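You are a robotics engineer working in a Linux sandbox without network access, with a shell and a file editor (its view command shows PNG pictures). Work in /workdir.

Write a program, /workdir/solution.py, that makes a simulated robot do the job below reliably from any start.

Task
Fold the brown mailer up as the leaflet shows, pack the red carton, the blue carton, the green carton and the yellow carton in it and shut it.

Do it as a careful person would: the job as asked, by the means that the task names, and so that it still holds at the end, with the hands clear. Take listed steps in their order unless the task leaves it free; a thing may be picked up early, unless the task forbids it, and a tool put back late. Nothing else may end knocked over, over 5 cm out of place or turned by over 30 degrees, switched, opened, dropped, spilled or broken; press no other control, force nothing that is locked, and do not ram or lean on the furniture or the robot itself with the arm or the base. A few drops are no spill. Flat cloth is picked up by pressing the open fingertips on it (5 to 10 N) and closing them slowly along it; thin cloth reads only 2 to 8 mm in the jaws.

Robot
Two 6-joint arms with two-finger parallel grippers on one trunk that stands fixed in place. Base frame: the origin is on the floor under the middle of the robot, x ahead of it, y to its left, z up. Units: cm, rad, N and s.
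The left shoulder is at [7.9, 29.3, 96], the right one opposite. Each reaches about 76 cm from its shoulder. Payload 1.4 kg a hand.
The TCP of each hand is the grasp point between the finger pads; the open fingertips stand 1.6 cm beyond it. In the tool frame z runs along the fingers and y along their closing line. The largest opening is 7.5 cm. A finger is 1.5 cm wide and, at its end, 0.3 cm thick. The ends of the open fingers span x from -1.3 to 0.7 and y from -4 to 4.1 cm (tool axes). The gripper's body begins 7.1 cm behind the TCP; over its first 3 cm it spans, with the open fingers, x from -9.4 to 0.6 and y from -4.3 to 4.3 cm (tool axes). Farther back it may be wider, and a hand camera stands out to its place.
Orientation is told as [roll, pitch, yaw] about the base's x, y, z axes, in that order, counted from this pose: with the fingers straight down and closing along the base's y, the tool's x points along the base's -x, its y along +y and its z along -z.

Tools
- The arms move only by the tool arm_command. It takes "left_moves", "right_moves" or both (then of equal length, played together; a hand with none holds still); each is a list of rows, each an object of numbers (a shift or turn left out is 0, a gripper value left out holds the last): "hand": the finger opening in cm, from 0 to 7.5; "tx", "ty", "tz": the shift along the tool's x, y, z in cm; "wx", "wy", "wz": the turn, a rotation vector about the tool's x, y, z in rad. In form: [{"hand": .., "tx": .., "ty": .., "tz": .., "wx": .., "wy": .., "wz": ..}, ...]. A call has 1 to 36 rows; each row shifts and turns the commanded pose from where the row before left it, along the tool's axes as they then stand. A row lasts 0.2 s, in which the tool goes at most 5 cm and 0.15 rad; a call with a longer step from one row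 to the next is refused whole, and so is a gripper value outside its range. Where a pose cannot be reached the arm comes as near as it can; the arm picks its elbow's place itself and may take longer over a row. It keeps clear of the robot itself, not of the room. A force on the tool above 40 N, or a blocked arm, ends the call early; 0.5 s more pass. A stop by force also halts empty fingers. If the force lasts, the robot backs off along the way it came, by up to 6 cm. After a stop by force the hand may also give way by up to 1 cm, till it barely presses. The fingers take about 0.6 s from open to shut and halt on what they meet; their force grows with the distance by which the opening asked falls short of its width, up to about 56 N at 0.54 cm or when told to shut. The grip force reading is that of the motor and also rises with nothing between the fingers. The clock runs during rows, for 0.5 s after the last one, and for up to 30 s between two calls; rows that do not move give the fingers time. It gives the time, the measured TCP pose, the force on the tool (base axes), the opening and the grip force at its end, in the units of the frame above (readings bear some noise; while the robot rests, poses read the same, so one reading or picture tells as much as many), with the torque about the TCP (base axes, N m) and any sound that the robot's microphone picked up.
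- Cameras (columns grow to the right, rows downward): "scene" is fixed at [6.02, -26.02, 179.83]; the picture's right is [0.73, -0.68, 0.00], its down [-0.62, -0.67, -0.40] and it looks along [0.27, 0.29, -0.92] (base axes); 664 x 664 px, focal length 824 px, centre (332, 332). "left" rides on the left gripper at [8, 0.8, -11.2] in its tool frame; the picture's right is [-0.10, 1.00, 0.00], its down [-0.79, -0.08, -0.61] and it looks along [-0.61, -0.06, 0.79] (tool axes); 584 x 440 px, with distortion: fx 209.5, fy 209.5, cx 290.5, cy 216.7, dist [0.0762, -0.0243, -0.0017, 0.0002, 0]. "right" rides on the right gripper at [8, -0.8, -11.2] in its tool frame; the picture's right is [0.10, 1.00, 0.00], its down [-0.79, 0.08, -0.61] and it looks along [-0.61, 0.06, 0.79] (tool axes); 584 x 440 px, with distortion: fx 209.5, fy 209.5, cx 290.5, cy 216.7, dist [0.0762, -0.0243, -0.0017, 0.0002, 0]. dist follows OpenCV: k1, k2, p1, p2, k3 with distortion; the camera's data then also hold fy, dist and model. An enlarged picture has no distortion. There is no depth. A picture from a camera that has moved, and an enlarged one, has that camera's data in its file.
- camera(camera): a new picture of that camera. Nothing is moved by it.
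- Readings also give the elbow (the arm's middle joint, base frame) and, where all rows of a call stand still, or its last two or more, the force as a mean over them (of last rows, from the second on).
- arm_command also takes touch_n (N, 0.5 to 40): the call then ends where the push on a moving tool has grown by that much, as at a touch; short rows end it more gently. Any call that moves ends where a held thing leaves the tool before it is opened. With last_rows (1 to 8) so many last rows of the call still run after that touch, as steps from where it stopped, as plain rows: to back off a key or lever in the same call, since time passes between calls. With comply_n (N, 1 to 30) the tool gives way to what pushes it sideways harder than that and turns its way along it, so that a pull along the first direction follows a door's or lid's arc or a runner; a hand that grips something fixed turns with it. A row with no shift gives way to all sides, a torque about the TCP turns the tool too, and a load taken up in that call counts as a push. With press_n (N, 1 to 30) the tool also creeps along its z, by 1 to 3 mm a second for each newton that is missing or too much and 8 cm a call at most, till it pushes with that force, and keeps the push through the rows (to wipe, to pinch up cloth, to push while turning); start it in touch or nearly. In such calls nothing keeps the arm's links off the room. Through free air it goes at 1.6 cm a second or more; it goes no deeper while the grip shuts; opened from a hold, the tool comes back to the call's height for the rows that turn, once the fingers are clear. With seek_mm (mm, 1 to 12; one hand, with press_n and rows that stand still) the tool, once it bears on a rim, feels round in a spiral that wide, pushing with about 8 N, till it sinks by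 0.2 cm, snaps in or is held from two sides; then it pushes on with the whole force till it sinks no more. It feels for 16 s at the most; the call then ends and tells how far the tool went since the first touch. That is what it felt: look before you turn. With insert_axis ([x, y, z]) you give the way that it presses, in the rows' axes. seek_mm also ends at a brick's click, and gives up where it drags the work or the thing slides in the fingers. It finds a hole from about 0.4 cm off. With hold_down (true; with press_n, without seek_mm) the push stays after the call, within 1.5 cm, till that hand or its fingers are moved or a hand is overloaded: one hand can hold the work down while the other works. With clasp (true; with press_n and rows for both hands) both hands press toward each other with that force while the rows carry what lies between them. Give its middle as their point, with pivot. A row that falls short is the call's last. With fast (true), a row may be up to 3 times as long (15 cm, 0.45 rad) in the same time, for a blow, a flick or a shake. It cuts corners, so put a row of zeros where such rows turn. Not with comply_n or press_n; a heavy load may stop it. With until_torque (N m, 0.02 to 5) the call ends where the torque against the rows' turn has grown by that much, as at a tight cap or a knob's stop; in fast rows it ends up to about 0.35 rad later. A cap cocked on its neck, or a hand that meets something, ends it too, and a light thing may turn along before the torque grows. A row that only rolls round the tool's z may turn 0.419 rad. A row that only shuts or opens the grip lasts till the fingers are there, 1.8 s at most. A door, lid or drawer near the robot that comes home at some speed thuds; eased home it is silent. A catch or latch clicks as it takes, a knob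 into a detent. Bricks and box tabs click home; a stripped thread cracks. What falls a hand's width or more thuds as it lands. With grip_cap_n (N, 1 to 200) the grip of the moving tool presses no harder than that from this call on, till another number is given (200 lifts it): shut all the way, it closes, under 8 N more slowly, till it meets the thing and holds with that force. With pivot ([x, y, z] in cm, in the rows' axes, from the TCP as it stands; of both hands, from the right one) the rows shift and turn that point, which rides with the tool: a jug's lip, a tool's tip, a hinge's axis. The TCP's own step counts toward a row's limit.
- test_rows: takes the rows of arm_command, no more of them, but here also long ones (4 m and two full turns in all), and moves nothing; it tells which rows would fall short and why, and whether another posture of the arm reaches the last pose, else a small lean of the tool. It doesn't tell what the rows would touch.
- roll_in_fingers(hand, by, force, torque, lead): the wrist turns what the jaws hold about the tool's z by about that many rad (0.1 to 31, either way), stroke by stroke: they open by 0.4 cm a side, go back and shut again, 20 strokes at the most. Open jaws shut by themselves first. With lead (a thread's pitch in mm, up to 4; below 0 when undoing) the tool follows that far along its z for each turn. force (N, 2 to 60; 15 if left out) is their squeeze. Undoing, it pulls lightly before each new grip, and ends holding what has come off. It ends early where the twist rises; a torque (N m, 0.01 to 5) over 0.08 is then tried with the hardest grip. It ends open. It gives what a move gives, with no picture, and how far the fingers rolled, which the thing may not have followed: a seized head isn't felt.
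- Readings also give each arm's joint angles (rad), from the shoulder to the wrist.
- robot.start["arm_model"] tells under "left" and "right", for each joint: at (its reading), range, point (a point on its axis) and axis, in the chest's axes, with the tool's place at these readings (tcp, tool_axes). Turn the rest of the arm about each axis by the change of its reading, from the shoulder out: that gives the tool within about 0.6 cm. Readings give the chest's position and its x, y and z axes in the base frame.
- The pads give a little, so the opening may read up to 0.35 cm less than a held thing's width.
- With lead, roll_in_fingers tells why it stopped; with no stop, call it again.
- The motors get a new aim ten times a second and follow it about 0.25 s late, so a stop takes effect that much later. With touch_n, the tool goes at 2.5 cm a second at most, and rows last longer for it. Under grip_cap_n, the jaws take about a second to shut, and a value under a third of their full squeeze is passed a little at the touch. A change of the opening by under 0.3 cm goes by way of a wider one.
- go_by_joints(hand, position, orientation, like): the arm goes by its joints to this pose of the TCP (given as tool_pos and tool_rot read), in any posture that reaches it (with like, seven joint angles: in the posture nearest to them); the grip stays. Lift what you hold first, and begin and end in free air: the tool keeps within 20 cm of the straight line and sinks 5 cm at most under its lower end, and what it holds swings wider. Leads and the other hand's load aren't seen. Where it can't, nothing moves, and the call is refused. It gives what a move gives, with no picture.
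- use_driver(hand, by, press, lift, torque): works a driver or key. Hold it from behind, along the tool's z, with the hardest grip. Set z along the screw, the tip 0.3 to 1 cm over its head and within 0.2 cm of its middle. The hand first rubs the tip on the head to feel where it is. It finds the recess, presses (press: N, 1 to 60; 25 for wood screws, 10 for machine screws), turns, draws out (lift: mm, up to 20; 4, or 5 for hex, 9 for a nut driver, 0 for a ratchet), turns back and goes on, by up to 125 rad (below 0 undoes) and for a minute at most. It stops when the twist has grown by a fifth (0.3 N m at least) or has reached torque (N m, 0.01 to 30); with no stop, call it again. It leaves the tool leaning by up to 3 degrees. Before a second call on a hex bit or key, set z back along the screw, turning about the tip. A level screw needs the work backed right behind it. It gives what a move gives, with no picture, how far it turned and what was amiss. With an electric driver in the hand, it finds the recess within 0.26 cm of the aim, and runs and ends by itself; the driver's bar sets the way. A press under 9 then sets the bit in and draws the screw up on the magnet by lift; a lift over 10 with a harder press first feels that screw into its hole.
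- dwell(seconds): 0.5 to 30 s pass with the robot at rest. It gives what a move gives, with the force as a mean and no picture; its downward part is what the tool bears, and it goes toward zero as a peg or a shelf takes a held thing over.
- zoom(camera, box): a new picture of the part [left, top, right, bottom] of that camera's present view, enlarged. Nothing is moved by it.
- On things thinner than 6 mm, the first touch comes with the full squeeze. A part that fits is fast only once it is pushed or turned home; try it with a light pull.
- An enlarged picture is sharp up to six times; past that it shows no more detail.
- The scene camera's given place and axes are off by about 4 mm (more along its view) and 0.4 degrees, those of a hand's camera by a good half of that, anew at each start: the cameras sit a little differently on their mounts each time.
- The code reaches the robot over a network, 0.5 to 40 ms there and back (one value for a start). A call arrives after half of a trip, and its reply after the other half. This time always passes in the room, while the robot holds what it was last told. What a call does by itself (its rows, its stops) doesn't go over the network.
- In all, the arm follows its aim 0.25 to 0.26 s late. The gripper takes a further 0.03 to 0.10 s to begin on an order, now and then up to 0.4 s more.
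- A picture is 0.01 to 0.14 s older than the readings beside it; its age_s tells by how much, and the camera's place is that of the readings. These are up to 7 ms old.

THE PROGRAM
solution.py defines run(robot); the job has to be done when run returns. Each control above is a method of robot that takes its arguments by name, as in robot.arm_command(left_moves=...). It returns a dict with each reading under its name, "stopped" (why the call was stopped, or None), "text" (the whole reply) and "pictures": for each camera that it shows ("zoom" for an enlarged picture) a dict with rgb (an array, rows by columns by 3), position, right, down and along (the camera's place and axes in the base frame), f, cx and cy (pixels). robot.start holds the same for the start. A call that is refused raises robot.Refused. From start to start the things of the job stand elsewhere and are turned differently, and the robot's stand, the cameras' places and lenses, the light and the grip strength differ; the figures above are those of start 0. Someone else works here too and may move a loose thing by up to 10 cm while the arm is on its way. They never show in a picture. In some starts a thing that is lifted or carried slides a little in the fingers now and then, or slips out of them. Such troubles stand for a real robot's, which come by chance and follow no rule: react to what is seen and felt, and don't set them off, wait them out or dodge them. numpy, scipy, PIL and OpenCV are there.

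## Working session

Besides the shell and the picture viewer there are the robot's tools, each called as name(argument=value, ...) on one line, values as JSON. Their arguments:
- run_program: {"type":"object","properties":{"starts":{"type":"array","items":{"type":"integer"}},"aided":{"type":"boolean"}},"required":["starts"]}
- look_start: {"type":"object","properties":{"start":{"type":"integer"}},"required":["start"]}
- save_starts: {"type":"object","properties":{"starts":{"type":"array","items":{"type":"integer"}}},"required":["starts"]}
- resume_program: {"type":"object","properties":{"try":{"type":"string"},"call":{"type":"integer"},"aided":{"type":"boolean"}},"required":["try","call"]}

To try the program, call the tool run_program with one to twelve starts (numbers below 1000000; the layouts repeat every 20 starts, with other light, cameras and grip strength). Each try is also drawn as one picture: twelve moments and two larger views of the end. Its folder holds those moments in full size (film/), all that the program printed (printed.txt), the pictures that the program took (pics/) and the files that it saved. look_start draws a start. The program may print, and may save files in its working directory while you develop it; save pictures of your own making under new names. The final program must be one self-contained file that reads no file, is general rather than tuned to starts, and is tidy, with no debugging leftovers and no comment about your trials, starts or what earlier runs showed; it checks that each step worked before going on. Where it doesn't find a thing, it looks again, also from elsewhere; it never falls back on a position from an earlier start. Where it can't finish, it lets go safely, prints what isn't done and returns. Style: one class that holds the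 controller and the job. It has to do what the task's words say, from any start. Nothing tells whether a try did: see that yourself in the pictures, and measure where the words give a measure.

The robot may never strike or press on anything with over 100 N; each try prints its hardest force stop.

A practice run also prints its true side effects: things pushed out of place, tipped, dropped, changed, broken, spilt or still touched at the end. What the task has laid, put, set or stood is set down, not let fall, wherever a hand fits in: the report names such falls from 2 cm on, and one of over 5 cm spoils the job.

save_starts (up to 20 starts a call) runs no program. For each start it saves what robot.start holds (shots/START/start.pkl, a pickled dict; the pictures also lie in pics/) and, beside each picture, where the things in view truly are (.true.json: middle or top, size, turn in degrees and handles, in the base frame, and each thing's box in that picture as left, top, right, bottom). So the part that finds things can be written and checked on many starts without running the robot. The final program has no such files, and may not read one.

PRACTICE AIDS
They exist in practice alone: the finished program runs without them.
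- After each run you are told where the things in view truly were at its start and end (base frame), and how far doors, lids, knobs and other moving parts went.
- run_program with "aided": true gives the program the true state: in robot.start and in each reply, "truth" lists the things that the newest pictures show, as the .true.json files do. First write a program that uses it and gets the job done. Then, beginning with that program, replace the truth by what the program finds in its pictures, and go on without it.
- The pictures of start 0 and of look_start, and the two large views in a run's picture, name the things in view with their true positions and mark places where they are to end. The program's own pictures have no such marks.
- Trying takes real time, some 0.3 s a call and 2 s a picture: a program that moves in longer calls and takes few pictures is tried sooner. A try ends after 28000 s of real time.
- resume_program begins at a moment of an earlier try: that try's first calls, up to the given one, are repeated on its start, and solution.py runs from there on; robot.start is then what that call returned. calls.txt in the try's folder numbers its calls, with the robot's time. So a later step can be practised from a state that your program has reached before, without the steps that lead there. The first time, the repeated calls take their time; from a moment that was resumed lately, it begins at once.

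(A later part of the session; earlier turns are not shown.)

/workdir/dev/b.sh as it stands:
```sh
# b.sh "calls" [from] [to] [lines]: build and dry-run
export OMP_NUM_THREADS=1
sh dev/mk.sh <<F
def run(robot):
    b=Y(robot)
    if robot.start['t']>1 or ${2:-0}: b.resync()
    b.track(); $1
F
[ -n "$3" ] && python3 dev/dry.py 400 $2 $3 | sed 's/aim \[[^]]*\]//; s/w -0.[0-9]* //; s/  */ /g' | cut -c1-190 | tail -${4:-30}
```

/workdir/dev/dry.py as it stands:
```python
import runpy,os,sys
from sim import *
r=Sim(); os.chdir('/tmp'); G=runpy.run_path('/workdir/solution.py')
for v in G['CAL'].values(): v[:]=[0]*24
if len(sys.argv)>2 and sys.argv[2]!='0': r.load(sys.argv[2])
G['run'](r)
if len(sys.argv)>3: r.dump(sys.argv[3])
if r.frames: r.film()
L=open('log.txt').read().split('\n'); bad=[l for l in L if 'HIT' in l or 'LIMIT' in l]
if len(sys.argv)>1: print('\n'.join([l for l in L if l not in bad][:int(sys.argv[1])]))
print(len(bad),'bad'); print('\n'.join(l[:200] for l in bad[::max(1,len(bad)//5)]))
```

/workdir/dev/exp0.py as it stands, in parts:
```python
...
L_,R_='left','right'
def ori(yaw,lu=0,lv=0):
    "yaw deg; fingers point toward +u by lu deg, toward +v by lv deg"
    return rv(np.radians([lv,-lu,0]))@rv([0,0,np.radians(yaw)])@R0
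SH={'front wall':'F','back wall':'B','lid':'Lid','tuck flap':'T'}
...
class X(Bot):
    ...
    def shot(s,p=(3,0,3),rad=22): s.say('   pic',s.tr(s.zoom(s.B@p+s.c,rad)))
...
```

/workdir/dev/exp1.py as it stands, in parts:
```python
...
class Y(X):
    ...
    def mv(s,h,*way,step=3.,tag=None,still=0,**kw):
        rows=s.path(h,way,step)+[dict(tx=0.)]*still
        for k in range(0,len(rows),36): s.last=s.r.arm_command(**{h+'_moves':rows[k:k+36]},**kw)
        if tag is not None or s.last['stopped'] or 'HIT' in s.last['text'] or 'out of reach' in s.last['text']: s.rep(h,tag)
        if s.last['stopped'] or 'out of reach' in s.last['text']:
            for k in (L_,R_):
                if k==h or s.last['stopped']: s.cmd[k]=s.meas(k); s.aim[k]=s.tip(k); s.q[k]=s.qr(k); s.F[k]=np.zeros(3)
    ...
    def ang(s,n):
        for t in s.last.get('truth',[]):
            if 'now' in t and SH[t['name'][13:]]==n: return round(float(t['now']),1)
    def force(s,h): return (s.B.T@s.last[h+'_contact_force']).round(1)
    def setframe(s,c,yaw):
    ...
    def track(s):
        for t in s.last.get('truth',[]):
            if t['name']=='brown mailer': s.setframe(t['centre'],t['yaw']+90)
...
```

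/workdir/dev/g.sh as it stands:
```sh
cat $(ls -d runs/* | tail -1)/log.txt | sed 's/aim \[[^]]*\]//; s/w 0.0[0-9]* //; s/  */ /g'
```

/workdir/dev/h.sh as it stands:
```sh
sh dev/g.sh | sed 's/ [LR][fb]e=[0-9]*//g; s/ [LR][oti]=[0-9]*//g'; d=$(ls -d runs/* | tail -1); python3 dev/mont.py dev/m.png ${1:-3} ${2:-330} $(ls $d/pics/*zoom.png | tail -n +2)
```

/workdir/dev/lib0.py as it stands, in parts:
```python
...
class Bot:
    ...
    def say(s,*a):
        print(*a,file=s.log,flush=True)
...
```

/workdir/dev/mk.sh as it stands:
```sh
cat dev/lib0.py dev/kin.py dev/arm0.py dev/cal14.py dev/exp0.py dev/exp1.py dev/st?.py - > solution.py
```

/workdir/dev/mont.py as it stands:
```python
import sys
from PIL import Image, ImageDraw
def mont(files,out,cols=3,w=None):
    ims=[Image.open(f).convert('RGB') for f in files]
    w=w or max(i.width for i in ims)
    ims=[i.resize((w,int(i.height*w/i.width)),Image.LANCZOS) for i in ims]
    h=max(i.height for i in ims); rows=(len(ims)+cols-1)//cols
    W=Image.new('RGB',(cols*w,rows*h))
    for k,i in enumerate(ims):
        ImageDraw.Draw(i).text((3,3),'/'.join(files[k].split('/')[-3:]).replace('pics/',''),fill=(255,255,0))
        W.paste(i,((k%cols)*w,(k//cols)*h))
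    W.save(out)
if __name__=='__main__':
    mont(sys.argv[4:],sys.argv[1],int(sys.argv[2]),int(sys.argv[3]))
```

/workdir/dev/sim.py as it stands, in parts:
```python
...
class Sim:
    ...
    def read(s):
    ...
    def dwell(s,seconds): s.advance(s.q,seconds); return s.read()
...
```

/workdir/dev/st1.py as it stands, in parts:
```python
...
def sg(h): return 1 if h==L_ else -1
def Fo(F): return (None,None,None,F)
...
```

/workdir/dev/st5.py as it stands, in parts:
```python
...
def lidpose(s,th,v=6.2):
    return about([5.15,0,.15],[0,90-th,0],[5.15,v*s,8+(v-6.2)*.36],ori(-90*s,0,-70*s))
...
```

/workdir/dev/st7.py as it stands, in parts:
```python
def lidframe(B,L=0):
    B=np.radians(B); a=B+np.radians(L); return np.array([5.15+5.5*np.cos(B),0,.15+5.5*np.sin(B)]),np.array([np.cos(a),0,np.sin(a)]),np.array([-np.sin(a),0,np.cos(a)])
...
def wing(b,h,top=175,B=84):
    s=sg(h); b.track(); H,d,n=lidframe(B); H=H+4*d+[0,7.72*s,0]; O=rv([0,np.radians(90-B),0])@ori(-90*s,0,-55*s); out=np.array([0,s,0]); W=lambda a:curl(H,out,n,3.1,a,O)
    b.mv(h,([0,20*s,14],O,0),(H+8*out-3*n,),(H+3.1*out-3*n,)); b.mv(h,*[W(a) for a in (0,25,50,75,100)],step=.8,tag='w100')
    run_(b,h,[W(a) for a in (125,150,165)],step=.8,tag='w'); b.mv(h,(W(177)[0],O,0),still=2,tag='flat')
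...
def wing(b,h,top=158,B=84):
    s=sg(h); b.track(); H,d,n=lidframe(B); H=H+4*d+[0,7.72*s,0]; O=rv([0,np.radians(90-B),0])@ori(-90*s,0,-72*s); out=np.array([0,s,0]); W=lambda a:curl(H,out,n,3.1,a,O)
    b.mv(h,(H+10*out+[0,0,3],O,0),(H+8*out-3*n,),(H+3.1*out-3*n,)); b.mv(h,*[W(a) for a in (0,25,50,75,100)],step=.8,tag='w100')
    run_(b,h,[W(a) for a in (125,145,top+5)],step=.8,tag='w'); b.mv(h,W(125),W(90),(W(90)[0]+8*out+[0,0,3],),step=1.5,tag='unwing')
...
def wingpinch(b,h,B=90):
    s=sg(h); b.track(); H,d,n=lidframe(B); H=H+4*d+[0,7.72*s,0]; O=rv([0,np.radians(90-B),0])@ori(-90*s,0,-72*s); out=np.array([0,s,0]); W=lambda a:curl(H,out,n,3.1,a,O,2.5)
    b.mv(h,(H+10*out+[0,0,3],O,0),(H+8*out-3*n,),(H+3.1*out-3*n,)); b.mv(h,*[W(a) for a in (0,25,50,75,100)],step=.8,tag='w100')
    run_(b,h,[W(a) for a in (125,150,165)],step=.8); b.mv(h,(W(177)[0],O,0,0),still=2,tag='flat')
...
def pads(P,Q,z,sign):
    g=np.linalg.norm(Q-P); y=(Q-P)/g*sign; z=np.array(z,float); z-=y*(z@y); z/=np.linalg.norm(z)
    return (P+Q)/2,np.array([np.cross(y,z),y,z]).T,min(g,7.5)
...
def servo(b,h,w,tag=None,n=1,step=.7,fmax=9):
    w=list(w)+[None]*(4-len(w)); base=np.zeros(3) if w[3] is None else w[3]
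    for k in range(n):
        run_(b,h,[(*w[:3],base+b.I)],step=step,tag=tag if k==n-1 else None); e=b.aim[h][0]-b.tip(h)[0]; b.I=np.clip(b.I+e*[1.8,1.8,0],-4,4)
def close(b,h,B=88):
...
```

```bash
cd /workdir; sh dev/h.sh | tail -30
```

```text
repinch 340.5 r at [ 5.85 -7.36 8.41] F [-4.7 -0.1 0.5] w 0.26 box[35.2 0.9 0.4] 1/0 Rw=172
w100 351.4 l at [4.74 7.7 9.44] F [ 4.3 5.7 -3.4] w 3.66 box[34. 0.2 0.2] 8/0 Lw=11 Rw=172 B~103 B=86
w 352.4 l at [4.85 6.27 9.58] F [ 5.5 3.2 -2.6] w 2.86 box[33.9 0. 0.2] 9/0 Lw=6 Rw=172 B~104 B=86
w 353.3 l at [5.22 5.34 9.82] F [-1.4 2.3 0.4] w 2.16 box[34.1 0.1 0.2] 7/0 Rw=172 Lw=6 B~102
w 354.5 l at [5.56 4.75 9.8 ] F [-2.8 1.4 2.5] w 1.05 box[34.3 0.4 0.2] 5/0 Rw=172 Lw=6 B~99
unwing 357.1 l at [ 5.04 15.91 12.76] F [-3. -3. 1.] w 3.8 box[34.8 1. 0.2] 1/1 Rw=172 B~95 B=86
t50 362.0 l at [ 5.15 1.18 17.93] F [4.8 1.6 6.8] w 2.88 box[33.6 0.1 0.2] 10/0 T=22 Rw=172 B~99 B=86 F=89
t95 363.8 l at [ 6.32 0.97 15.85] F [2.1 2.4 7.6] w 3.82 box[33.3 -0.1 0.2] 12/0 T=20 Rw=172 B~102 B=86 F=89
unwing 367.3 r at [ 5.99 -17.04 9.57] F [-4.5 1.9 1.4] w 4.01 box[31.2 -0.6 0.1] 19/0 T=8 B~123 Lid=1 Rw=103 B=87
 pic box[31.2 -0.6 0.1] 19/0 T=8 B~86 Lid=1 Rw=103 B=87
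c0 369.1 l at [ 4.81 1.9 14.22] F [ 3.6 -3. -0.4] w 4.7 box[28. -1.5 0.1] 25/0 T=8 B~119 Lid=2 Rw=103 B=87
c12 370.3 l at [ 3.06 1.06 13.56] F [ 3.2 -4. -0.5] w 4.91 box[26.5 -2.3 0.3] 28/1 T=8 B~131 Lid=2 Rw=103 B=87
c25 371.6 l at [ 1.58 0.96 12.3 ] F [ 3.3 -4. 0.3] w 4.91 box[25.9 -2.8 0.5] 26/7 B~133 Lid=2 T=8 Rw=103 B=87
c25 372.4 l at [ 1.61 0.69 12.42] F [ 0.4 1.2 -1.2] w 4.91 box[25.7 -3. 0.5] 26/6 B~135 Lid=2 T=8 Rw=103 B=87
c25 373.3 l at [ 0.92 0.83 12.17] F [-2.1 4.3 -1.3] w 3.7 box[25.5 -3. 0.3] 28/3 B~136 Lid=1 T=8 Rw=103 B=87
c38 374.4 l at [-2.71 1.21 10.64] F [ 1.9 -3. 0.2] w 3.7 box[23.5 -3.5 0.4] 24/13 B~144 Lid=1 B=88 T=8 Rw=103
c50 375.6 l at [-2.39 0.97 9.54] F [ 2.1 -3.1 -0.5] w 3.7 box[18.5 -3.7 -1.4] 12/21 B~160 B=88 T=8 Rw=103
c58 376.5 l at [-2.51 1. 8.71] F [0.9 0.4 2.9] w 3.7 ['heard: thud, thud'] box[ 40. -15.5 -66.9] 89/68
c65 377.5 l at [-2.83 1.05 7.68] F [ 1.3 -0. 2.2] w 3.7 box[ 40.7 -13.9 -68.7] 65/90
c71 378.4 l at [-2.99 1.17 6.86] F [-0.4 1.1 2.2] w 3.7 box[ 40.7 -13.9 -68.7] 65/90
d73 380.0 l at [-2.44 0.05 7.74] F [ 0.3 -0.3 -1.8] w 4.71 box[ 40.7 -13.9 -68.7] 65/90
d80 380.9 l at [-3.96 0.9 6.78] F [-1.2 3.7 -0.3] w 5.51 box[ 40.7 -13.9 -68.7] 65/90
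d86 381.9 l at [-4.83 1.13 6.29] F [-1.2 4. 0.9] w 6.01 box[ 40.7 -13.9 -68.7] 65/90
d92 382.8 l at [-5.06 1.39 5.57] F [0.2 2.1 2.6] w 6.01 box[ 40.7 -13.9 -68.7] 65/90
press 384.1 l at [-5.08 1.86 5.16] F [0.1 0.5 1.9] w 6.01 box[ 40.7 -13.9 -68.7] 65/90
off 391.5 l at [ 0.21 14.86 15.01] F [ 1.2 -3.4 1.2] w 6.01 box[ 40.7 -13.9 -68.7] 65/90
 pic box[ 40.7 -13.9 -68.7] 65/90
 pic box[ 40.7 -13.9 -68.7] 65/90
```

View /workdir/dev/m.png

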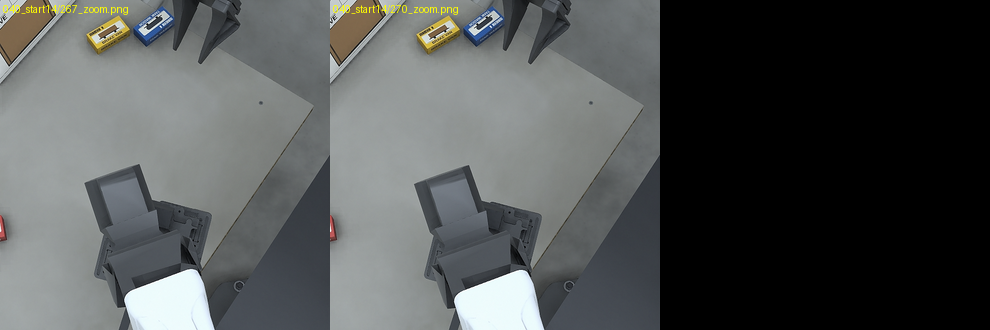

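```bash
cd /workdir; grep -n "343.5" runs/035_start14/calls.txt; cat >> dev/st7.py <<'E'
def stage7(b):
    p,O=b.aim[L_]; b.mv(L_,(p+[0,0,3],),(p+[0,5,6],),([3,16,18],),step=1.5,tag='untuck'); b.mv(R_,Fo([0,0,-8])); wingpinch(b,L_)
    if b.last['left_gripper_width']<.4: return
    b.mv(R_,Fo(0),(None,None,3),still=2); b.mv(R_,lidpose(-1,88,16)); b.mv(L_,Fo([0,0,-6])); wing(b,R_,162,90)
    if (b.ang('Rw') or 0)>70: close(b,R_,90)
E
sh dev/b.sh "stage7(b)"
```

```text
185:185 343.5 s arm_command
```

resume_program(try="035_start14", call=185, aided=true)

```text
start 14: the program ran to its end; ended at 434 s after 44 calls; force stops 0; side effects: mailer lid is still touched; mailer flap is still touched; picture: runs/041_start14/film.png
truly, at the start (base frame, cm): brown mailer middle [33.5, 0.3, 74.1], turned -83.0 degrees; red carton middle [50.5, 20.3, 75.0], turned -134.0 degrees; brown mailer inside top [33.9, 0.3, 74.3], turned -83.0 degrees; blue carton middle [49.8, -21.6, 75.0], turned 89.0 degrees; green carton middle [58.0, 20.4, 75.0], turned 83.0 degrees; yellow carton middle [55.6, -16.1, 75.0], turned -110.0 degrees; brown mailer right inner wall middle [35.6, -17.3, 74.1], turned to -0.0 degrees (shut 90.0, open 0.0); brown mailer left inner wall middle [31.3, 17.8, 74.1], turned to -0.0 degrees (shut 90.0, open 0.0); brown mailer right wall top middle [35.3, -14.3, 74.1], turned to -0.0 degrees (shut 90.0, open 0.0); brown mailer right front ear middle [27.1, -11.3, 74.1], turned to -0.0 degrees (shut 90.0, open 0.0); brown mailer left wall top middle [31.7, 14.8, 74.1], turned to -0.0 degrees (shut 90.0, open 0.0); brown mailer right outer wall middle [34.9, -11.3, 74.1], turned to -0.0 degrees (shut 90.0, open 0.0)
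truly, at the end (base frame, cm): brown mailer middle [31.3, 5.1, 74.4], turned -97.0 degrees; red carton middle [50.9, 20.4, 75.0], turned -131.0 degrees; brown mailer inside top [31.7, 5.0, 74.5], turned -97.0 degrees; blue carton middle [50.5, -21.6, 75.0], turned 76.0 degrees; green carton middle [58.0, 20.4, 75.0], turned 83.0 degrees; yellow carton middle [55.6, -16.1, 75.0], turned -110.0 degrees; brown mailer lid middle [35.4, 4.6, 84.4], turned to 23.8 degrees (shut 90.0, open 0.0); brown mailer tuck flap middle [31.6, 5.1, 90.0], turned to 50.5 degrees (shut 90.0, open 0.0); brown mailer right lid wing middle [32.5, -3.0, 83.8], turned to 86.2 degrees (shut 90.0, open 0.0); brown mailer left lid wing middle [34.5, 12.0, 83.8], turned to 103.1 degrees (shut 90.0, open 0.0); brown mailer right wall top middle [30.4, -3.4, 79.9], turned to 79.0 degrees (shut 90.0, open 0.0); brown mailer back wall middle [36.7, 4.4, 76.9], turned to 86.9 degrees (shut 90.0, open 0.0); brown mailer left wall top middle [32.6, 13.5, 79.9], turned to 80.3 degrees (shut 90.0, open 0.0); brown mailer right inner wall middle [30.4, -3.0, 77.3], turned to 100.1 degrees (shut 90.0, open 0.0); brown mailer front wall middle [26.3, 5.7, 77.3], turned to 89.6 degrees (shut 90.0, open 0.0); brown mailer right back ear middle [33.3, -3.8, 77.0], turned to 89.4 degrees (shut 90.0, open 0.0)
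truly, parts that move: brown mailer right inner wall turns from 90 (shut) to 0 (open) degrees: -0 at the start, -0 to 101.4 on the way, 100.1 at the end; brown mailer left inner wall turns from 90 (shut) to 0 (open) degrees: -0 at the start, -0 to 99.4 on the way, 98.8 at the end; brown mailer right wall top turns from 90 (shut) to 0 (open) degrees: -0 at the start, -0 to 79 on the way, 79 at the end; brown mailer right front ear turns from 90 (shut) to 0 (open) degrees: -0 at the start, -0 to -0 on the way, -0 at the end; brown mailer left wall top turns from 90 (shut) to 0 (open) degrees: -0 at the start, -0 to 81.3 on the way, 80.3 at the end; brown mailer right outer wall turns from 90 (shut) to 0 (open) degrees: -0 at the start, -0 to 89.6 on the way, 89.6 at the end; brown mailer left front ear turns from 90 (shut) to 0 (open) degrees: 89.5 at the start, 89.4 to 89.5 on the way, 89.4 at the end; brown mailer left outer wall turns from 90 (shut) to 0 (open) degrees: 90 at the start, 89.5 to 90 on the way, 89.6 at the end
```

```bash
cd /workdir; sh dev/h.sh | tail -30
```

```text
untuck 348.1 l at [ 2.8 16.17 17.76] F [ 4.5 -0.8 0.1] w 4.12 box[34.8 0.2 0.2] 1/0 B~87 Lid=4 B=88 T=50 F=89
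w100 354.8 l at [3.74 7.28 9.59] F [ 2.6 4.1 -2.3] w 3.64 box[34.7 0.2 0.2] 1/0 Lw=104 B~89 Lid=4
flat 359.2 l at [4.91 4.65 9.73] F [-7. 2. 1.2] w 0.61 box[34.9 0.1 0.2] 1/0 Lw=172 B~87 Lid=3
w100 367.8 r at [ 3.69 -7.46 9.35] F [-1. -1.8 -1.4] w 3.67 box[34.8 -0.2 0.2] 3/0 Lw=172 Rw=99 B~91
w 368.7 r at [ 3.83 -6.25 9.38] F [ 2.2 -2.5 -1.9] w 2.86 box[34.8 -0.2 0.2] 3/0 Lw=172 Rw=123 B~90
w 369.7 r at [ 4.12 -5.44 9.4 ] F [-3.8 -1.6 1.3] w 2.1 box[34.8 -0.2 0.2] 3/0 Lw=172 Rw=143 B~91
w 370.9 r at [ 4.69 -4.97 9.4 ] F [-2.9 -1.8 2.1] w 1.02 box[34.8 -0.2 0.2] 3/1 Lw=172 Rw=166 B~91
unwing 373.5 r at [ 4.46 -15.95 12.54] F [-3.6 2.9 0.6] w 3.82 box[34.8 -0.2 0.2] 3/1 Lw=172 B~90 T=50 B=89 Rw=86
t50 378.4 r at [ 2.48 -1.66 17.21] F [5. 2.3 2.4] w 2.89 box[34.8 -0.2 0.2] 3/0 Lw=172 T=72 B~88 B=89 Rw=86
t95 379.7 r at [ 2.97 -1.66 15.89] F [-3.2 -3.8 15.8] w 3.77 box[34.8 -0.2 0.7] 3/6 Lw=172 T=68 B~83 Lid=7 Rw=86 B=89
unwing 382.6 l at [ 6. 14.42 10.59] F [-2.7 -0.7 0.6] w 3.97 box[35.6 4.3 0.1] -5/0 Lw=103 T=48 Rw=86 B~78
 pic box[35.6 4.3 0.1] -5/0 Lw=103 T=48 Rw=86 B~88
c0 384.4 r at [ 5.11 -1.59 14.47] F [-4.3 -3. -0.5] w 4.67 box[36. 4.4 0.4] -4/3 T=47 Lw=103 B~82 Rw=86
c12 385.6 r at [ 2.66 -1.22 13.41] F [4.7 3.4 0.3] w 4.87 box[35.4 4.7 0.1] -4/0 T=47 Lw=103 B~91 Rw=86
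c25 386.9 r at [ 1.73 -0.91 12.23] F [ 3.8 3.7 -0.3] w 4.87 box[34.6 4.8 0.1] -6/0 T=47 Lw=103 B~100 Lid=1 Rw=86 B=89
c25 387.6 r at [ 1.51 -1.02 12.19] F [1.2 2.2 0.3] w 4.87 box[34.4 4.8 0.1] -6/0 T=47 B~102 Lid=1 Lw=103 Rw=86 B=89
c25 388.6 r at [ 1.28 -0.48 12.37] F [-3.6 -3.5 1.9] w 3.7 box[33.1 5.1 0.2] -5/0 T=40 B~114 Lid=-2 Lw=103 Rw=86 B=89
c38 389.7 r at [-2.44 -1.09 11.1 ] F [3.4 1.1 6.3] w 3.78 box[30.3 5. 0.1] -6/0 B~135 T=47 Rw=86 Lw=103 B=91
c50 391.4 r at [-1.93 -0.98 10.18] F [-1.8 -2.5 10.2] w 3.94 box[30.3 5. 0.2] -6/1 B~134 Lid=5 T=68 Rw=86 Lw=103 B=91
c58 392.3 r at [-1.47 -0.93 9.92] F [-1.7 -5.1 15.2] w 3.95 box[30.3 5. 0.2] -6/0 B~134 Lid=7 T=78 Rw=86 Lw=103 B=91
c65 393.8 r at [-2.38 -0.98 8.46] F [-2.4 -2.7 8.5] w 3.97 box[30.6 4.9 2.1] -4/22 B~123 Lid=51 T=63 Rw=87 F=89 Lw=103 B=91
c71 394.7 r at [-2.56 -0.99 7.68] F [-1.1 -1.6 11.6] w 3.97 box[30.3 4.8 2.1] -3/22 B~122 Lid=65 T=63 Rw=87 F=89 B=82 Lw=103
d73 396.3 r at [-2.09 -0.31 8.46] F [ 0.2 -3.4 9.1] w 4.74 box[32.4 5.2 0.1] -2/0 B~118 Lid=29 T=62 Rw=86 Lw=103 B=86 F=89
d80 397.7 r at [-2.78 -0.19 7.88] F [ 1.6 -1.8 16.2] w 5.81 box[32.2 5.5 0.2] -3/0 B~120 Lid=27 T=60 Rw=86 Lw=103 B=87 F=89
d86 398.7 r at [-2.58 -0.53 7.43] F [ 1. 1. 20.2] w 6.3 box[32. 5.5 0.8] -6/7 B~118 Lid=31 T=60 Lw=103 Rw=86 B=89 F=89
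d92 399.6 r at [-1.88 -0.56 6.83] F [ 6.3 -0.1 19.2] w 6.3 box[32.2 5.4 1.9] -5/20 B~110 Lid=47 Lw=103 T=60 Rw=87 F=89 B=89
press 400.9 r at [-1.09 -0.32 6.66] F [ 3.6 -0.7 16. ] w 6.3 box[32.3 5.4 2.4] -5/26 B~103 Lid=56 Lw=103 T=60 Rw=87 F=89 B=87
off 403.0 r at [-2.92 -0.98 9.18] F [-0.6 0.3 1.4] w 6.0 stopped in row 8 (right hand): the held thing left the tool; the commanded pose is now the measured one box[31.1 5. 0.4] -7/3 B~125 Lid=23 T=50 Rw=86 Lw=103 B=86 F=89
 pic box[31.2 5. 0.4] -7/3 B~125 Lid=23 T=50 Rw=86 Lw=103 B=86 F=89
 pic box[31.3 5.1 0.4] -7/2 B~125 Lid=23 T=50 Rw=86 Lw=103 B=86 F=89
```

```bash
cd /workdir; tail -1 runs/038_start14/calls.txt; cat >> dev/st7.py <<'E'
def roof(b,h,T1=112):
    s=sg(h); b.shot(); b.track(); O=ori(-90*s,0,-20*s); a0=b.ang('Lid')+1; T0=b.ang('T'); b.I=np.zeros(3)
    def W(a,T,gap=0):
        H,d,n=lidframe(91,a-1); K=H+9.9*d+[0,1*s,0]; c,si=np.cos(np.radians(T)),np.sin(np.radians(T)); A=K+2.7*(c*d+si*n)-(.15+gap)*(c*n-si*d); Q=K-2.9*d-(.15+gap)*n
        return pads(A,Q,O[:,2],s)
    w=W(a0,T0,.7); b.mv(h,(w[0]+[0,s,5],*w[1:]),w,step=2)
    for w in [(a0+k,T) for k,T in enumerate(np.linspace(T0,T1,4))]+[(a,T1) for a in (58,64,70)]: servo(b,h,W(*w),'c%d'%w[0] if w[0] in (58,70) else None)
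    def W(a,g):
        H,d,n=lidframe(91,a-1); Q=H+7*d+[0,s,0]-.15*n; return pads(Q-g*np.array([1,0,np.interp(a,[72,85],[.3,0])]),Q,O[:,2],s)
    for w in ((73,4.5),(80,5.5),(86,6),(93,6)): servo(b,h,W(*w))
    b.mv(h,Fo([0,0,-8]),still=2,tag='press'); b.mv(h,(b.aim[h][0]+[0,0,2],None,None,0),([-2,2*s,15],),step=.7); b.mv(h,([0,18*s,15],),tag='off')
def unfold(b,h,a1):
    s=sg(h); b.track(); O=ori(-90*s,0,-20*s); P=lambda a,r=8,x=.2:(lambda H,d,n:H+r*d-x*n)(*lidframe(91,a-1))
    b.mv(h,([-1,0,15],O,0),(P(45),)); b.mv(h,*[(P(a),) for a in (55,65,75,a1)],step=.7,tag='unfold'); b.mv(h,(P(65),),(P(45),),([-1,0,15],),step=1); b.mv(h,([0,18*s,15],),tag='off')
def stage7(b):
    b.mv(L_,(b.aim[L_][0]+[0,3,4],),([0,20,14],)); b.mv(R_,([-1,-13,10],ori(90,0,45),0)); b.shot(); b.track(); b.mv(R_,([-3,-8.55,7],)); b.mv(R_,([-3,-8.55,5.8],),Fo([0,0,-10]),step=.5,tag='top'); b.mv(R_,([-3,-9,8],None,None,0),([0,-18,15],))
    for a1 in (0,84,89):
        if a1: unfold(b,R_,a1)
        roof(b,R_)
        if b.ang('Lid')>70: break
    b.shot()
E
sh dev/b.sh "stage7(b)"
```

```text
231 436.8 s zoom
```

resume_program(try="038_start14", call=231, aided=true)

```text
start 14: the program crashed; ended at 446 s after 9 calls; force stops 0; side effects: none; picture: runs/042_start14/film.png
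truly, at the start (base frame, cm): brown mailer middle [33.5, 0.3, 74.1], turned -83.0 degrees; red carton middle [50.5, 20.3, 75.0], turned -134.0 degrees; brown mailer inside top [33.9, 0.3, 74.3], turned -83.0 degrees; blue carton middle [49.8, -21.6, 75.0], turned 89.0 degrees; green carton middle [58.0, 20.4, 75.0], turned 83.0 degrees; yellow carton middle [55.6, -16.1, 75.0], turned -110.0 degrees; brown mailer right inner wall middle [35.6, -17.3, 74.1], turned to -0.0 degrees (shut 90.0, open 0.0); brown mailer left inner wall middle [31.3, 17.8, 74.1], turned to -0.0 degrees (shut 90.0, open 0.0); brown mailer right wall top middle [35.3, -14.3, 74.1], turned to -0.0 degrees (shut 90.0, open 0.0); brown mailer right front ear middle [27.1, -11.3, 74.1], turned to -0.0 degrees (shut 90.0, open 0.0); brown mailer left wall top middle [31.7, 14.8, 74.1], turned to -0.0 degrees (shut 90.0, open 0.0); brown mailer right outer wall middle [34.9, -11.3, 74.1], turned to -0.0 degrees (shut 90.0, open 0.0)
truly, at the end (base frame, cm): brown mailer middle [34.5, -1.3, 74.1], turned -92.0 degrees; red carton middle [50.9, 20.4, 75.0], turned -131.0 degrees; blue carton middle [50.5, -21.6, 75.0], turned 76.0 degrees; green carton middle [58.0, 20.4, 75.0], turned 83.0 degrees; yellow carton middle [55.6, -16.1, 75.0], turned -110.0 degrees; brown mailer right lid wing middle [34.1, -9.1, 81.3], turned to 87.7 degrees (shut 90.0, open 0.0); brown mailer right wall top middle [34.3, -9.8, 79.7], turned to 79.1 degrees (shut 90.0, open 0.0); brown mailer left wall top middle [34.7, 7.2, 79.7], turned to 80.5 degrees (shut 90.0, open 0.0); brown mailer left lid wing middle [34.6, 6.0, 81.3], turned to 103.1 degrees (shut 90.0, open 0.0); brown mailer right outer wall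 middle [34.3, -10.1, 76.9], turned to 89.6 degrees (shut 90.0, open 0.0); brown mailer right inner wall middle [34.3, -9.4, 77.1], turned to 100.0 degrees (shut 90.0, open 0.0); brown mailer left outer wall middle [34.7, 7.6, 76.9], turned to 89.6 degrees (shut 90.0, open 0.0); brown mailer right front ear middle [31.3, -9.7, 76.8], turned to 89.4 degrees (shut 90.0, open 0.0); brown mailer left inner wall middle [34.7, 6.8, 77.1], turned to 98.7 degrees (shut 90.0, open 0.0); brown mailer lid middle [35.6, -1.3, 82.8], turned to 49.7 degrees (shut 90.0, open 0.0); brown mailer tuck flap middle [30.4, -1.2, 83.9], turned to 95.5 degrees (shut 90.0, open 0.0)
truly, parts that move: brown mailer right inner wall turns from 90 (shut) to 0 (open) degrees: -0 at the start, -0 to 101.3 on the way, 100 at the end; brown mailer left inner wall turns from 90 (shut) to 0 (open) degrees: -0 at the start, -0 to 98.7 on the way, 98.7 at the end; brown mailer right wall top turns from 90 (shut) to 0 (open) degrees: -0 at the start, -0 to 79.1 on the way, 79.1 at the end; brown mailer right front ear turns from 90 (shut) to 0 (open) degrees: -0 at the start, -0 to 89.5 on the way, 89.4 at the end; brown mailer left wall top turns from 90 (shut) to 0 (open) degrees: -0 at the start, -0 to 80.5 on the way, 80.5 at the end; brown mailer right outer wall turns from 90 (shut) to 0 (open) degrees: -0 at the start, -0 to 89.9 on the way, 89.6 at the end; brown mailer left lid wing turns from 90 (shut) to 0 (open) degrees: 172 at the start, 103.1 to 172 on the way, 103.1 at the end; brown mailer right lid wing turns from 90 (shut) to 0 (open) degrees: 0.2 at the start, -1.2 to 167 on the way, 87.7 at the end
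AttributeError: 'NoneType' object has no attribute 'radians'

The above exception was the direct cause of the following exception:

Traceback (most recent call last):
  File "solution.py", line 485, in run
    b.track(); stage7(b)
               ~~~~~~^^^
  File "solution.py", line 479, in stage7
    roof(b,R_)
    ~~~~^^^^^^
  File "solution.py", line 466, in roof
    w=W(a0,T0,.7); b.mv(h,(w[0]+[0,s,5],*w[1:]),w,step=2)
  File "solution.py", line 464, in W
    H,d,n=lidframe(91,a-1); K=H+9.9*d+[0,1*s,0]; c,si=np.cos(np.radians(T)),np.sin(np.radians(T)); A=K+2.7*(c*d+si*n)-(.15+gap)*(c*n-si*d); Q=K-2.9*d-(.15+gap)*n
                                                             ~~~~~~~~~~^^^
TypeError: loop of ufunc does not support argument 0 of type NoneType which has no callable radians method
```

```bash
cd /workdir; sh dev/h.sh 3 300| tail -30
```

```text
 pic box[34.4 -1.4 0.1] -2/0 Rw=87 T=95 B~91 Lid=50 Lw=103 F=89
top 443.9 r at [-3.25 -8.83 5.68] F [-1.3 -1.3 13.3] box[34.5 -1.3 0.1] -2/0 Rw=88 T=95 F=89 B~90 Lid=49 B=91
 pic box[34.5 -1.3 0.1] -2/0 Rw=87 Lw=103 B~90 Lid=49
```

```bash
cd /workdir; cat >> dev/st7.py <<'E'
def stage7(b):
    b.mv(L_,(b.aim[L_][0]+[0,3,4],),([0,20,14],)); b.mv(R_,([-1,-13,10],ori(0,0,30),0)); b.shot(); b.track(); b.I=np.zeros(3); servo(b,R_,([-3,-8.3,6.3],),n=2); b.mv(R_,([-3,-8.3,5.7],None,None,b.I+[0,1,-7]),step=.5,tag='top'); b.mv(R_,([-3,-9,8],None,None,0),([0,-28,15],ori(90,0,30)))
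    for a1 in (0,84,89):
        if a1: unfold(b,R_,a1)
        roof(b,R_)
        if b.ang('Lid')>70: break
    b.shot()
E
sed -i 's/b.mv(h,(\[0,18\*s,15\],),tag=.off.)/b.mv(h,([0,28*s,15],),tag="off")/' dev/st7.py; sh dev/b.sh "stage7(b)"
```

```text
(no output)
```

resume_program(try="038_start14", call=231, aided=true)

```text
start 14: the program ran to its end; ended at 541 s after 66 calls; force stops 0; side effects: none; picture: runs/043_start14/film.png
truly, at the start (base frame, cm): brown mailer middle [33.5, 0.3, 74.1], turned -83.0 degrees; red carton middle [50.5, 20.3, 75.0], turned -134.0 degrees; brown mailer inside top [33.9, 0.3, 74.3], turned -83.0 degrees; blue carton middle [49.8, -21.6, 75.0], turned 89.0 degrees; green carton middle [58.0, 20.4, 75.0], turned 83.0 degrees; yellow carton middle [55.6, -16.1, 75.0], turned -110.0 degrees; brown mailer right inner wall middle [35.6, -17.3, 74.1], turned to -0.0 degrees (shut 90.0, open 0.0); brown mailer left inner wall middle [31.3, 17.8, 74.1], turned to -0.0 degrees (shut 90.0, open 0.0); brown mailer right wall top middle [35.3, -14.3, 74.1], turned to -0.0 degrees (shut 90.0, open 0.0); brown mailer right front ear middle [27.1, -11.3, 74.1], turned to -0.0 degrees (shut 90.0, open 0.0); brown mailer left wall top middle [31.7, 14.8, 74.1], turned to -0.0 degrees (shut 90.0, open 0.0); brown mailer right outer wall middle [34.9, -11.3, 74.1], turned to -0.0 degrees (shut 90.0, open 0.0)
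truly, at the end (base frame, cm): brown mailer middle [35.9, -1.4, 74.1], turned -97.0 degrees; red carton middle [50.9, 20.4, 75.0], turned -131.0 degrees; blue carton middle [50.5, -21.6, 75.0], turned 76.0 degrees; green carton middle [58.0, 20.4, 75.0], turned 83.0 degrees; yellow carton middle [55.6, -16.1, 75.0], turned -110.0 degrees; brown mailer left wall top middle [37.0, 7.1, 79.7], turned to 80.5 degrees (shut 90.0, open 0.0); brown mailer left lid wing middle [36.6, 5.8, 81.1], turned to 103.0 degrees (shut 90.0, open 0.0); brown mailer left outer wall middle [37.0, 7.4, 76.9], turned to 89.6 degrees (shut 90.0, open 0.0); brown mailer left inner wall middle [36.9, 6.7, 77.1], turned to 98.7 degrees (shut 90.0, open 0.0); brown mailer tuck flap middle [31.1, -0.8, 84.2], turned to 74.2 degrees (shut 90.0, open 0.0); brown mailer lid middle [36.9, -1.5, 82.7], turned to 51.5 degrees (shut 90.0, open 0.0); brown mailer right wall top middle [34.9, -9.8, 79.7], turned to 80.1 degrees (shut 90.0, open 0.0); brown mailer right lid wing middle [34.7, -9.1, 81.1], turned to 87.8 degrees (shut 90.0, open 0.0); brown mailer right outer wall middle [34.8, -10.2, 76.9], turned to 89.6 degrees (shut 90.0, open 0.0); brown mailer front wall middle [30.9, -0.7, 76.9], turned to 91.4 degrees (shut 90.0, open 0.0); brown mailer back wall middle [41.0, -2.0, 76.9], turned to 91.4 degrees (shut 90.0, open 0.0)
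truly, parts that move: brown mailer right inner wall turns from 90 (shut) to 0 (open) degrees: -0 at the start, -0 to 100.3 on the way, 99 at the end; brown mailer left inner wall turns from 90 (shut) to 0 (open) degrees: -0 at the start, -0 to 98.7 on the way, 98.7 at the end; brown mailer right wall top turns from 90 (shut) to 0 (open) degrees: -0 at the start, -0 to 80.1 on the way, 80.1 at the end; brown mailer right front ear turns from 90 (shut) to 0 (open) degrees: -0 at the start, -0 to 90.1 on the way, 89.4 at the end; brown mailer left wall top turns from 90 (shut) to 0 (open) degrees: -0 at the start, -0 to 80.5 on the way, 80.5 at the end; brown mailer right outer wall turns from 90 (shut) to 0 (open) degrees: -0 at the start, -0 to 90.5 on the way, 89.6 at the end; brown mailer left lid wing turns from 90 (shut) to 0 (open) degrees: 103.1 at the start, 103 to 103.1 on the way, 103 at the end; brown mailer left outer wall turns from 90 (shut) to 0 (open) degrees: 89.6 at the start, 89.6 to 89.6 on the way, 89.6 at the end
```

```bash
cd /workdir; sh dev/h.sh 3 300| tail -30
```

```text
 pic box[34.4 -1.4 0.1] -2/0 Rw=87 T=95 B~91 Lid=50 Lw=103 F=89
top 447.8 r at [-2.92 -8.64 5.64] F [-1.8 -2.8 13.6] ['heard: click'] box[34.4 -1.4 0.1] -2/0 Rw=88 T=95 B~91 Lid=50 F=89 B=91 Lw=103
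 pic box[34.4 -1.4 0.1] -2/0 Lw=103 B~91 Lid=49 T=95 Rw=87 B=91
c58 460.3 r at [-2.51 -1.07 8.83] F [ 2.2 2.4 -0.3] w 3.35 box[35.2 -1.3 0.1] -2/0 T=95 B~82 Lid=60 F=89 Rw=88 Lw=103 B=91
c70 462.2 r at [-2.89 -0.96 7.43] F [-0.3 -0.8 2.3] w 3.38 box[35.7 -1.2 0.1] -2/0 T=89 B~78 Lid=70 F=89 Rw=88 Lw=103 B=91
press 468.0 r at [-4.71 -1.13 5.85] F [-4.6 -3.7 19. ] w 5.96 box[35.2 -1.3 0.1] -3/0 T=46 F=91 B~83 Lid=86 Rw=88 Lw=103 B=91
off 473.9 r at [ 0.12 -28.13 15.05] F [-3.6 -0. -1.1] w 5.96 box[35. -1.4 0.1] -3/0 Lw=103 T=74 B~85 Lid=51 Rw=87 F=91
unfold 479.2 r at [-3.14 -0.17 6.93] F [ 0.2 -1.4 3.1] box[35. -1.4 0.1] -3/0 B~91 Lid=81 T=74 F=91 Rw=88 Lw=103 B=91
off 484.3 r at [ -0.14 -28.11 15.15] F [-2. -0.1 -1.2] box[35.1 -1.2 0.1] -4/0 Lw=103 T=74 B~90 Lid=51 Rw=87 F=91
 pic box[35.1 -1.2 0.1] -4/0 Lw=103 T=74 B~90 Lid=51 Rw=87 F=91
c58 494.1 r at [-2.44 -1.02 8.88] F [2.3 2.9 0. ] w 3.44 box[36. -1.3 0.1] -3/0 T=94 B~81 Lid=60 F=91 Rw=88 Lw=103 B=91
c70 496.0 r at [-2.96 -0.98 7.47] F [ 0.6 -1. 2.4] w 3.41 box[36.1 -1.2 0.1] -3/0 T=93 B~81 Lid=69 F=91 Rw=88 Lw=103 B=91
press 501.8 r at [-5. -1.31 5.88] F [-1.9 -1.4 19.4] w 5.99 box[35.4 -1.5 0.1] -4/0 T=47 F=91 B~88 Lid=86 Rw=88 Lw=103 B=91
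off 507.8 r at [ -0.06 -28.09 15.2 ] F [-0.9 0.4 -0.2] w 6.01 box[35.3 -1.5 0.1] -5/0 Lw=103 T=74 B~89 Lid=51 Rw=87 F=91
unfold 513.0 r at [-3.27 -0.22 6.45] F [ 0.1 -1.6 8. ] box[35.2 -1.5 0.1] -5/0 B~92 Lid=84 T=66 F=91 Rw=88 Lw=103 B=91
off 518.4 r at [ -0.03 -28.19 15.09] F [ 2.3 -0.5 -0.5] box[35.4 -1.4 0.1] -5/0 Lw=103 T=74 B~90 Lid=51 Rw=87 F=91
 pic box[35.4 -1.4 0.1] -5/0 Lw=103 T=74 B~90 Lid=51 Rw=87 F=91 B=91
c58 527.1 r at [-2.26 -0.99 9.21] F [ 1.6 3.2 -1. ] w 3.36 box[36.8 -1.2 0.1] -5/0 T=88 B~77 Lid=59 F=91 Rw=88 Lw=103 B=91
c70 529.0 r at [-2.98 -1.05 7.61] F [-1.3 -1. 2.3] w 3.36 box[36.7 -1.2 0.1] -6/0 T=88 B~78 Lid=69 F=91 Rw=88 Lw=103 B=91
press 534.7 r at [-4.91 -1.26 5.94] F [-1.8 -1. 16.4] w 5.96 box[36.1 -1.4 0.1] -7/0 T=48 F=91 B~83 Lid=86 Rw=88 Lw=103 B=91
off 540.6 r at [ -0.05 -28.12 15.14] F [-1.2 -0.6 0.2] w 5.97 box[35.9 -1.4 0.1] -7/0 Lw=103 T=74 B~85 Lid=51 Rw=87 F=91 B=91
 pic box[35.9 -1.4 0.1] -7/0 Lw=103 T=74 B~85 Lid=51 Rw=87 F=91 B=91
```

```bash
cd /workdir; cat >> dev/st7.py <<'E'
def rim(b,h):
    s=sg(h); b.shot(); b.track(); b.I=np.zeros(3); b.mv(h,([0,13*s,10],ori(-90*s,0,-50*s),5)); servo(b,h,([0,8.05*s,6.7],),n=2); b.mv(h,([0,8.05*s,6.25],None,None,b.I+[0,0,-13]),step=.5,tag='rim')
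def stage7(b):
    b.mv(L_,(b.aim[L_][0]+[0,3,4],),([0,20,14],)); b.mv(R_,([-1,-13,10],ori(0,0,30),0)); b.shot(); b.track(); b.I=np.zeros(3); servo(b,R_,([-3,-8.3,6.3],),n=2); b.mv(R_,([-3,-8.3,5.7],None,None,b.I+[0,1,-7]),step=.5,tag='top'); b.mv(R_,([-3,-9,8],None,None,0),([0,-28,15],ori(90,0,30)))
    rim(b,L_)
    for a1 in (0,92):
        if a1: unfold(b,R_,a1)
        roof(b,R_,116)
        if b.ang('Lid')>70: break
    b.shot()
E
python3 - <<'E'
s=open('/workdir/dev/exp1.py').read()
s=s.replace("""            if 'now' in t and SH[t['name'][13:]]==n: return round(float(t['now']),1)
""","""            if 'now' in t: s.__dict__.setdefault('known',{})[SH[t['name'][13:]]]=round(float(t['now']),1)
        return s.__dict__.get('known',{}).get(n)
""").replace("        o=''\n","        o=''; s.__dict__.setdefault('known',{}).update({SH[t['name'][13:]]:t['now'] for t in L.get('truth',[]) if 'now' in t})\n")
open('/workdir/dev/exp1.py','w').write(s)
E
sh dev/b.sh "stage7(b)"
```

```text
(no output)
```

resume_program(try="038_start14", call=231, aided=true)

```text
start 14: the program ran to its end; ended at 515 s after 52 calls; force stops 0; side effects: none; picture: runs/044_start14/film.png
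truly, at the start (base frame, cm): brown mailer middle [33.5, 0.3, 74.1], turned -83.0 degrees; red carton middle [50.5, 20.3, 75.0], turned -134.0 degrees; brown mailer inside top [33.9, 0.3, 74.3], turned -83.0 degrees; blue carton middle [49.8, -21.6, 75.0], turned 89.0 degrees; green carton middle [58.0, 20.4, 75.0], turned 83.0 degrees; yellow carton middle [55.6, -16.1, 75.0], turned -110.0 degrees; brown mailer right inner wall middle [35.6, -17.3, 74.1], turned to -0.0 degrees (shut 90.0, open 0.0); brown mailer left inner wall middle [31.3, 17.8, 74.1], turned to -0.0 degrees (shut 90.0, open 0.0); brown mailer right wall top middle [35.3, -14.3, 74.1], turned to -0.0 degrees (shut 90.0, open 0.0); brown mailer right front ear middle [27.1, -11.3, 74.1], turned to -0.0 degrees (shut 90.0, open 0.0); brown mailer left wall top middle [31.7, 14.8, 74.1], turned to -0.0 degrees (shut 90.0, open 0.0); brown mailer right outer wall middle [34.9, -11.3, 74.1], turned to -0.0 degrees (shut 90.0, open 0.0)
truly, at the end (base frame, cm): brown mailer middle [34.3, -2.9, 74.1], turned -94.0 degrees; red carton middle [50.9, 20.4, 75.0], turned -131.0 degrees; blue carton middle [50.5, -21.6, 75.0], turned 76.0 degrees; green carton middle [58.0, 20.4, 75.0], turned 83.0 degrees; yellow carton middle [55.6, -16.1, 75.0], turned -110.0 degrees; brown mailer left wall top middle [34.9, 5.6, 79.7], turned to 80.5 degrees (shut 90.0, open 0.0); brown mailer left outer wall middle [35.0, 5.9, 76.9], turned to 89.6 degrees (shut 90.0, open 0.0); brown mailer left lid wing middle [34.6, 4.3, 81.1], turned to 103.0 degrees (shut 90.0, open 0.0); brown mailer lid middle [35.3, -3.0, 82.7], turned to 51.6 degrees (shut 90.0, open 0.0); brown mailer front wall middle [29.2, -2.5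, 76.9], turned to 91.4 degrees (shut 90.0, open 0.0); brown mailer tuck flap middle [29.4, -2.5, 84.3], turned to 71.3 degrees (shut 90.0, open 0.0); brown mailer back wall middle [39.3, -3.3, 76.9], turned to 91.4 degrees (shut 90.0, open 0.0); brown mailer right lid wing middle [33.4, -10.6, 81.1], turned to 87.8 degrees (shut 90.0, open 0.0); brown mailer right inner wall middle [33.6, -11.0, 77.1], turned to 99.0 degrees (shut 90.0, open 0.0); brown mailer right wall top middle [33.6, -11.4, 79.7], turned to 80.1 degrees (shut 90.0, open 0.0); brown mailer right outer wall middle [33.6, -11.7, 76.9], turned to 89.6 degrees (shut 90.0, open 0.0)
truly, parts that move: brown mailer right inner wall turns from 90 (shut) to 0 (open) degrees: -0 at the start, -0 to 100.3 on the way, 99 at the end; brown mailer left inner wall turns from 90 (shut) to 0 (open) degrees: -0 at the start, -0 to 98.7 on the way, 98.7 at the end; brown mailer right wall top turns from 90 (shut) to 0 (open) degrees: -0 at the start, -0 to 80.1 on the way, 80.1 at the end; brown mailer right front ear turns from 90 (shut) to 0 (open) degrees: -0 at the start, -0 to 90.1 on the way, 89.5 at the end; brown mailer left wall top turns from 90 (shut) to 0 (open) degrees: -0 at the start, -0 to 80.5 on the way, 80.5 at the end; brown mailer right outer wall turns from 90 (shut) to 0 (open) degrees: -0 at the start, -0 to 90.5 on the way, 89.6 at the end; brown mailer left lid wing turns from 90 (shut) to 0 (open) degrees: 103.1 at the start, 103 to 103.1 on the way, 103 at the end; brown mailer left outer wall turns from 90 (shut) to 0 (open) degrees: 89.6 at the start, 89.6 to 89.6 on the way, 89.6 at the end
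```

```bash
cd /workdir; sh dev/h.sh 3 300| tail -30
```

```text
 pic box[34.4 -1.4 0.1] -2/0 Rw=87 T=95 B~91 Lid=50 Lw=103 F=89
top 447.8 r at [-2.92 -8.64 5.64] F [-1.8 -2.8 13.6] ['heard: click'] box[34.4 -1.4 0.1] -2/0 Rw=88 T=95 B~91 Lid=50 F=89 B=91 Lw=103
 pic box[34.4 -1.4 0.1] -2/0 Lw=103 B~91 Lid=49 T=95 Rw=87
rim 457.1 l at [-0.66 10.38 4.33] F [-0.7 0.6 1.7] w 4.98 box[34.5 -1.7 0.1] -2/0 Lw=103 B~90 Lid=50 F=89 T=95 B=91 Rw=87
 pic box[34.5 -1.7 0.1] -2/0 Lw=103 B~90 Lid=50 F=89 T=95 B=91 Rw=87
c58 466.6 r at [-2.36 -1.09 8.79] F [0.7 1.3 2.9] w 3.22 box[35.5 -1.6 0.1] -2/0 T=97 Lw=103 B~81 Lid=61 F=89 Rw=88
c70 468.3 r at [-1.54 -0.48 9.04] F [-0.8 -0.3 -0.6] w 3.2 stopped in row 2 (right hand): the held thing left the tool; the commanded pose is now the measured one box[36.3 -1.1 0.1] -2/0 T=100 Lw=103 B~73 Lid=58 F=91 Rw=88
c70 469.7 r at [-3.28 -1.23 7.08] F [ 1. -0.9 2.4] w 3.2 box[35.6 -1.6 0.1] -2/0 T=89 Lw=103 B~80 Lid=73 F=91 Rw=88
press 475.6 r at [-4.8 -1.23 5.8 ] F [-3.4 -0.8 23.7] w 5.99 box[34.7 -2.1 0.1] -3/0 T=42 F=91 Lw=103 B~89 Lid=86 Rw=88
off 481.4 r at [ -0.04 -28.19 14.9 ] F [-1.9 -0.1 -1.3] w 6.03 box[34.3 -2.3 0.1] -3/0 Lw=103 B~93 Lid=51 F=91 B=91 T=73 Rw=87
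unfold 486.9 r at [-3.54 -0.44 6.02] F [-0.3 -3.4 20. ] box[34. -2.5 0.1] -3/0 B~94 Lid=86 T=46 F=91 Lw=103 Rw=88 B=91
off 492.2 r at [ -0.12 -28.46 14.82] F [-1.8 0. -0.1] box[34.1 -2.4 0.1] -3/0 Lw=103 B~93 Lid=51 F=91 B=91 T=72 Rw=87
 pic box[34.1 -2.4 0.1] -3/0 Lw=103 B~93 Lid=51 F=91 B=91 T=72 Rw=87
c58 501.1 r at [-2.27 -1. 8.91] F [ 1.6 1.3 -1.5] w 3.21 box[35.6 -2.2 0.1] -3/0 T=87 Lw=103 B~76 Lid=62 F=91 Rw=88 B=91
c70 503.0 r at [-3.02 -1.12 7.53] F [ 0.7 -0.9 2.3] w 3.21 box[35.4 -2.3 0.1] -3/0 T=87 Lw=103 B~77 Lid=70 F=91 Rw=88 B=91
press 509.1 r at [-4.67 -1.07 5.79] F [-1.5 -0.9 22.1] w 5.94 box[35. -2.5 0.1] -4/0 T=41 F=91 Lw=103 B~82 Lid=86 Rw=88 B=91
off 515.0 r at [ -0.26 -28.39 14.84] F [-2.6 0.1 -1. ] w 5.96 box[34.3 -2.9 0.1] -4/0 Lw=103 B~89 Lid=51 F=91 T=71 B=91 Rw=87
 pic box[34.3 -2.9 0.1] -4/0 Lw=103 B~89 Lid=51 F=91 T=71 B=91 Rw=87
```

```bash
cd /workdir; cat >> dev/st7.py <<'E'
def stage7(b):
    p,O=b.aim[L_]; b.mv(R_,Fo([0,0,-8]))
    for T in (.5,2,4,8,16,30):
        b.mv(L_,(p+[0,0,-.45],O,None,[0,0,-4]),step=1,tag='down'); b.last=b.r.dwell(seconds=T); b.say(T,b.ang('T'))
        b.mv(L_,(p+[0,0,2.5],None,None,0),(p+[1.5,0,5],),step=1.5,tag='up'); b.mv(L_,(p+[.5,0,3.5],),step=1.5)
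    b.last=b.r.dwell(seconds=30); b.shot()
E
sh dev/b.sh "stage7(b)"
```

```text
(no output)
```

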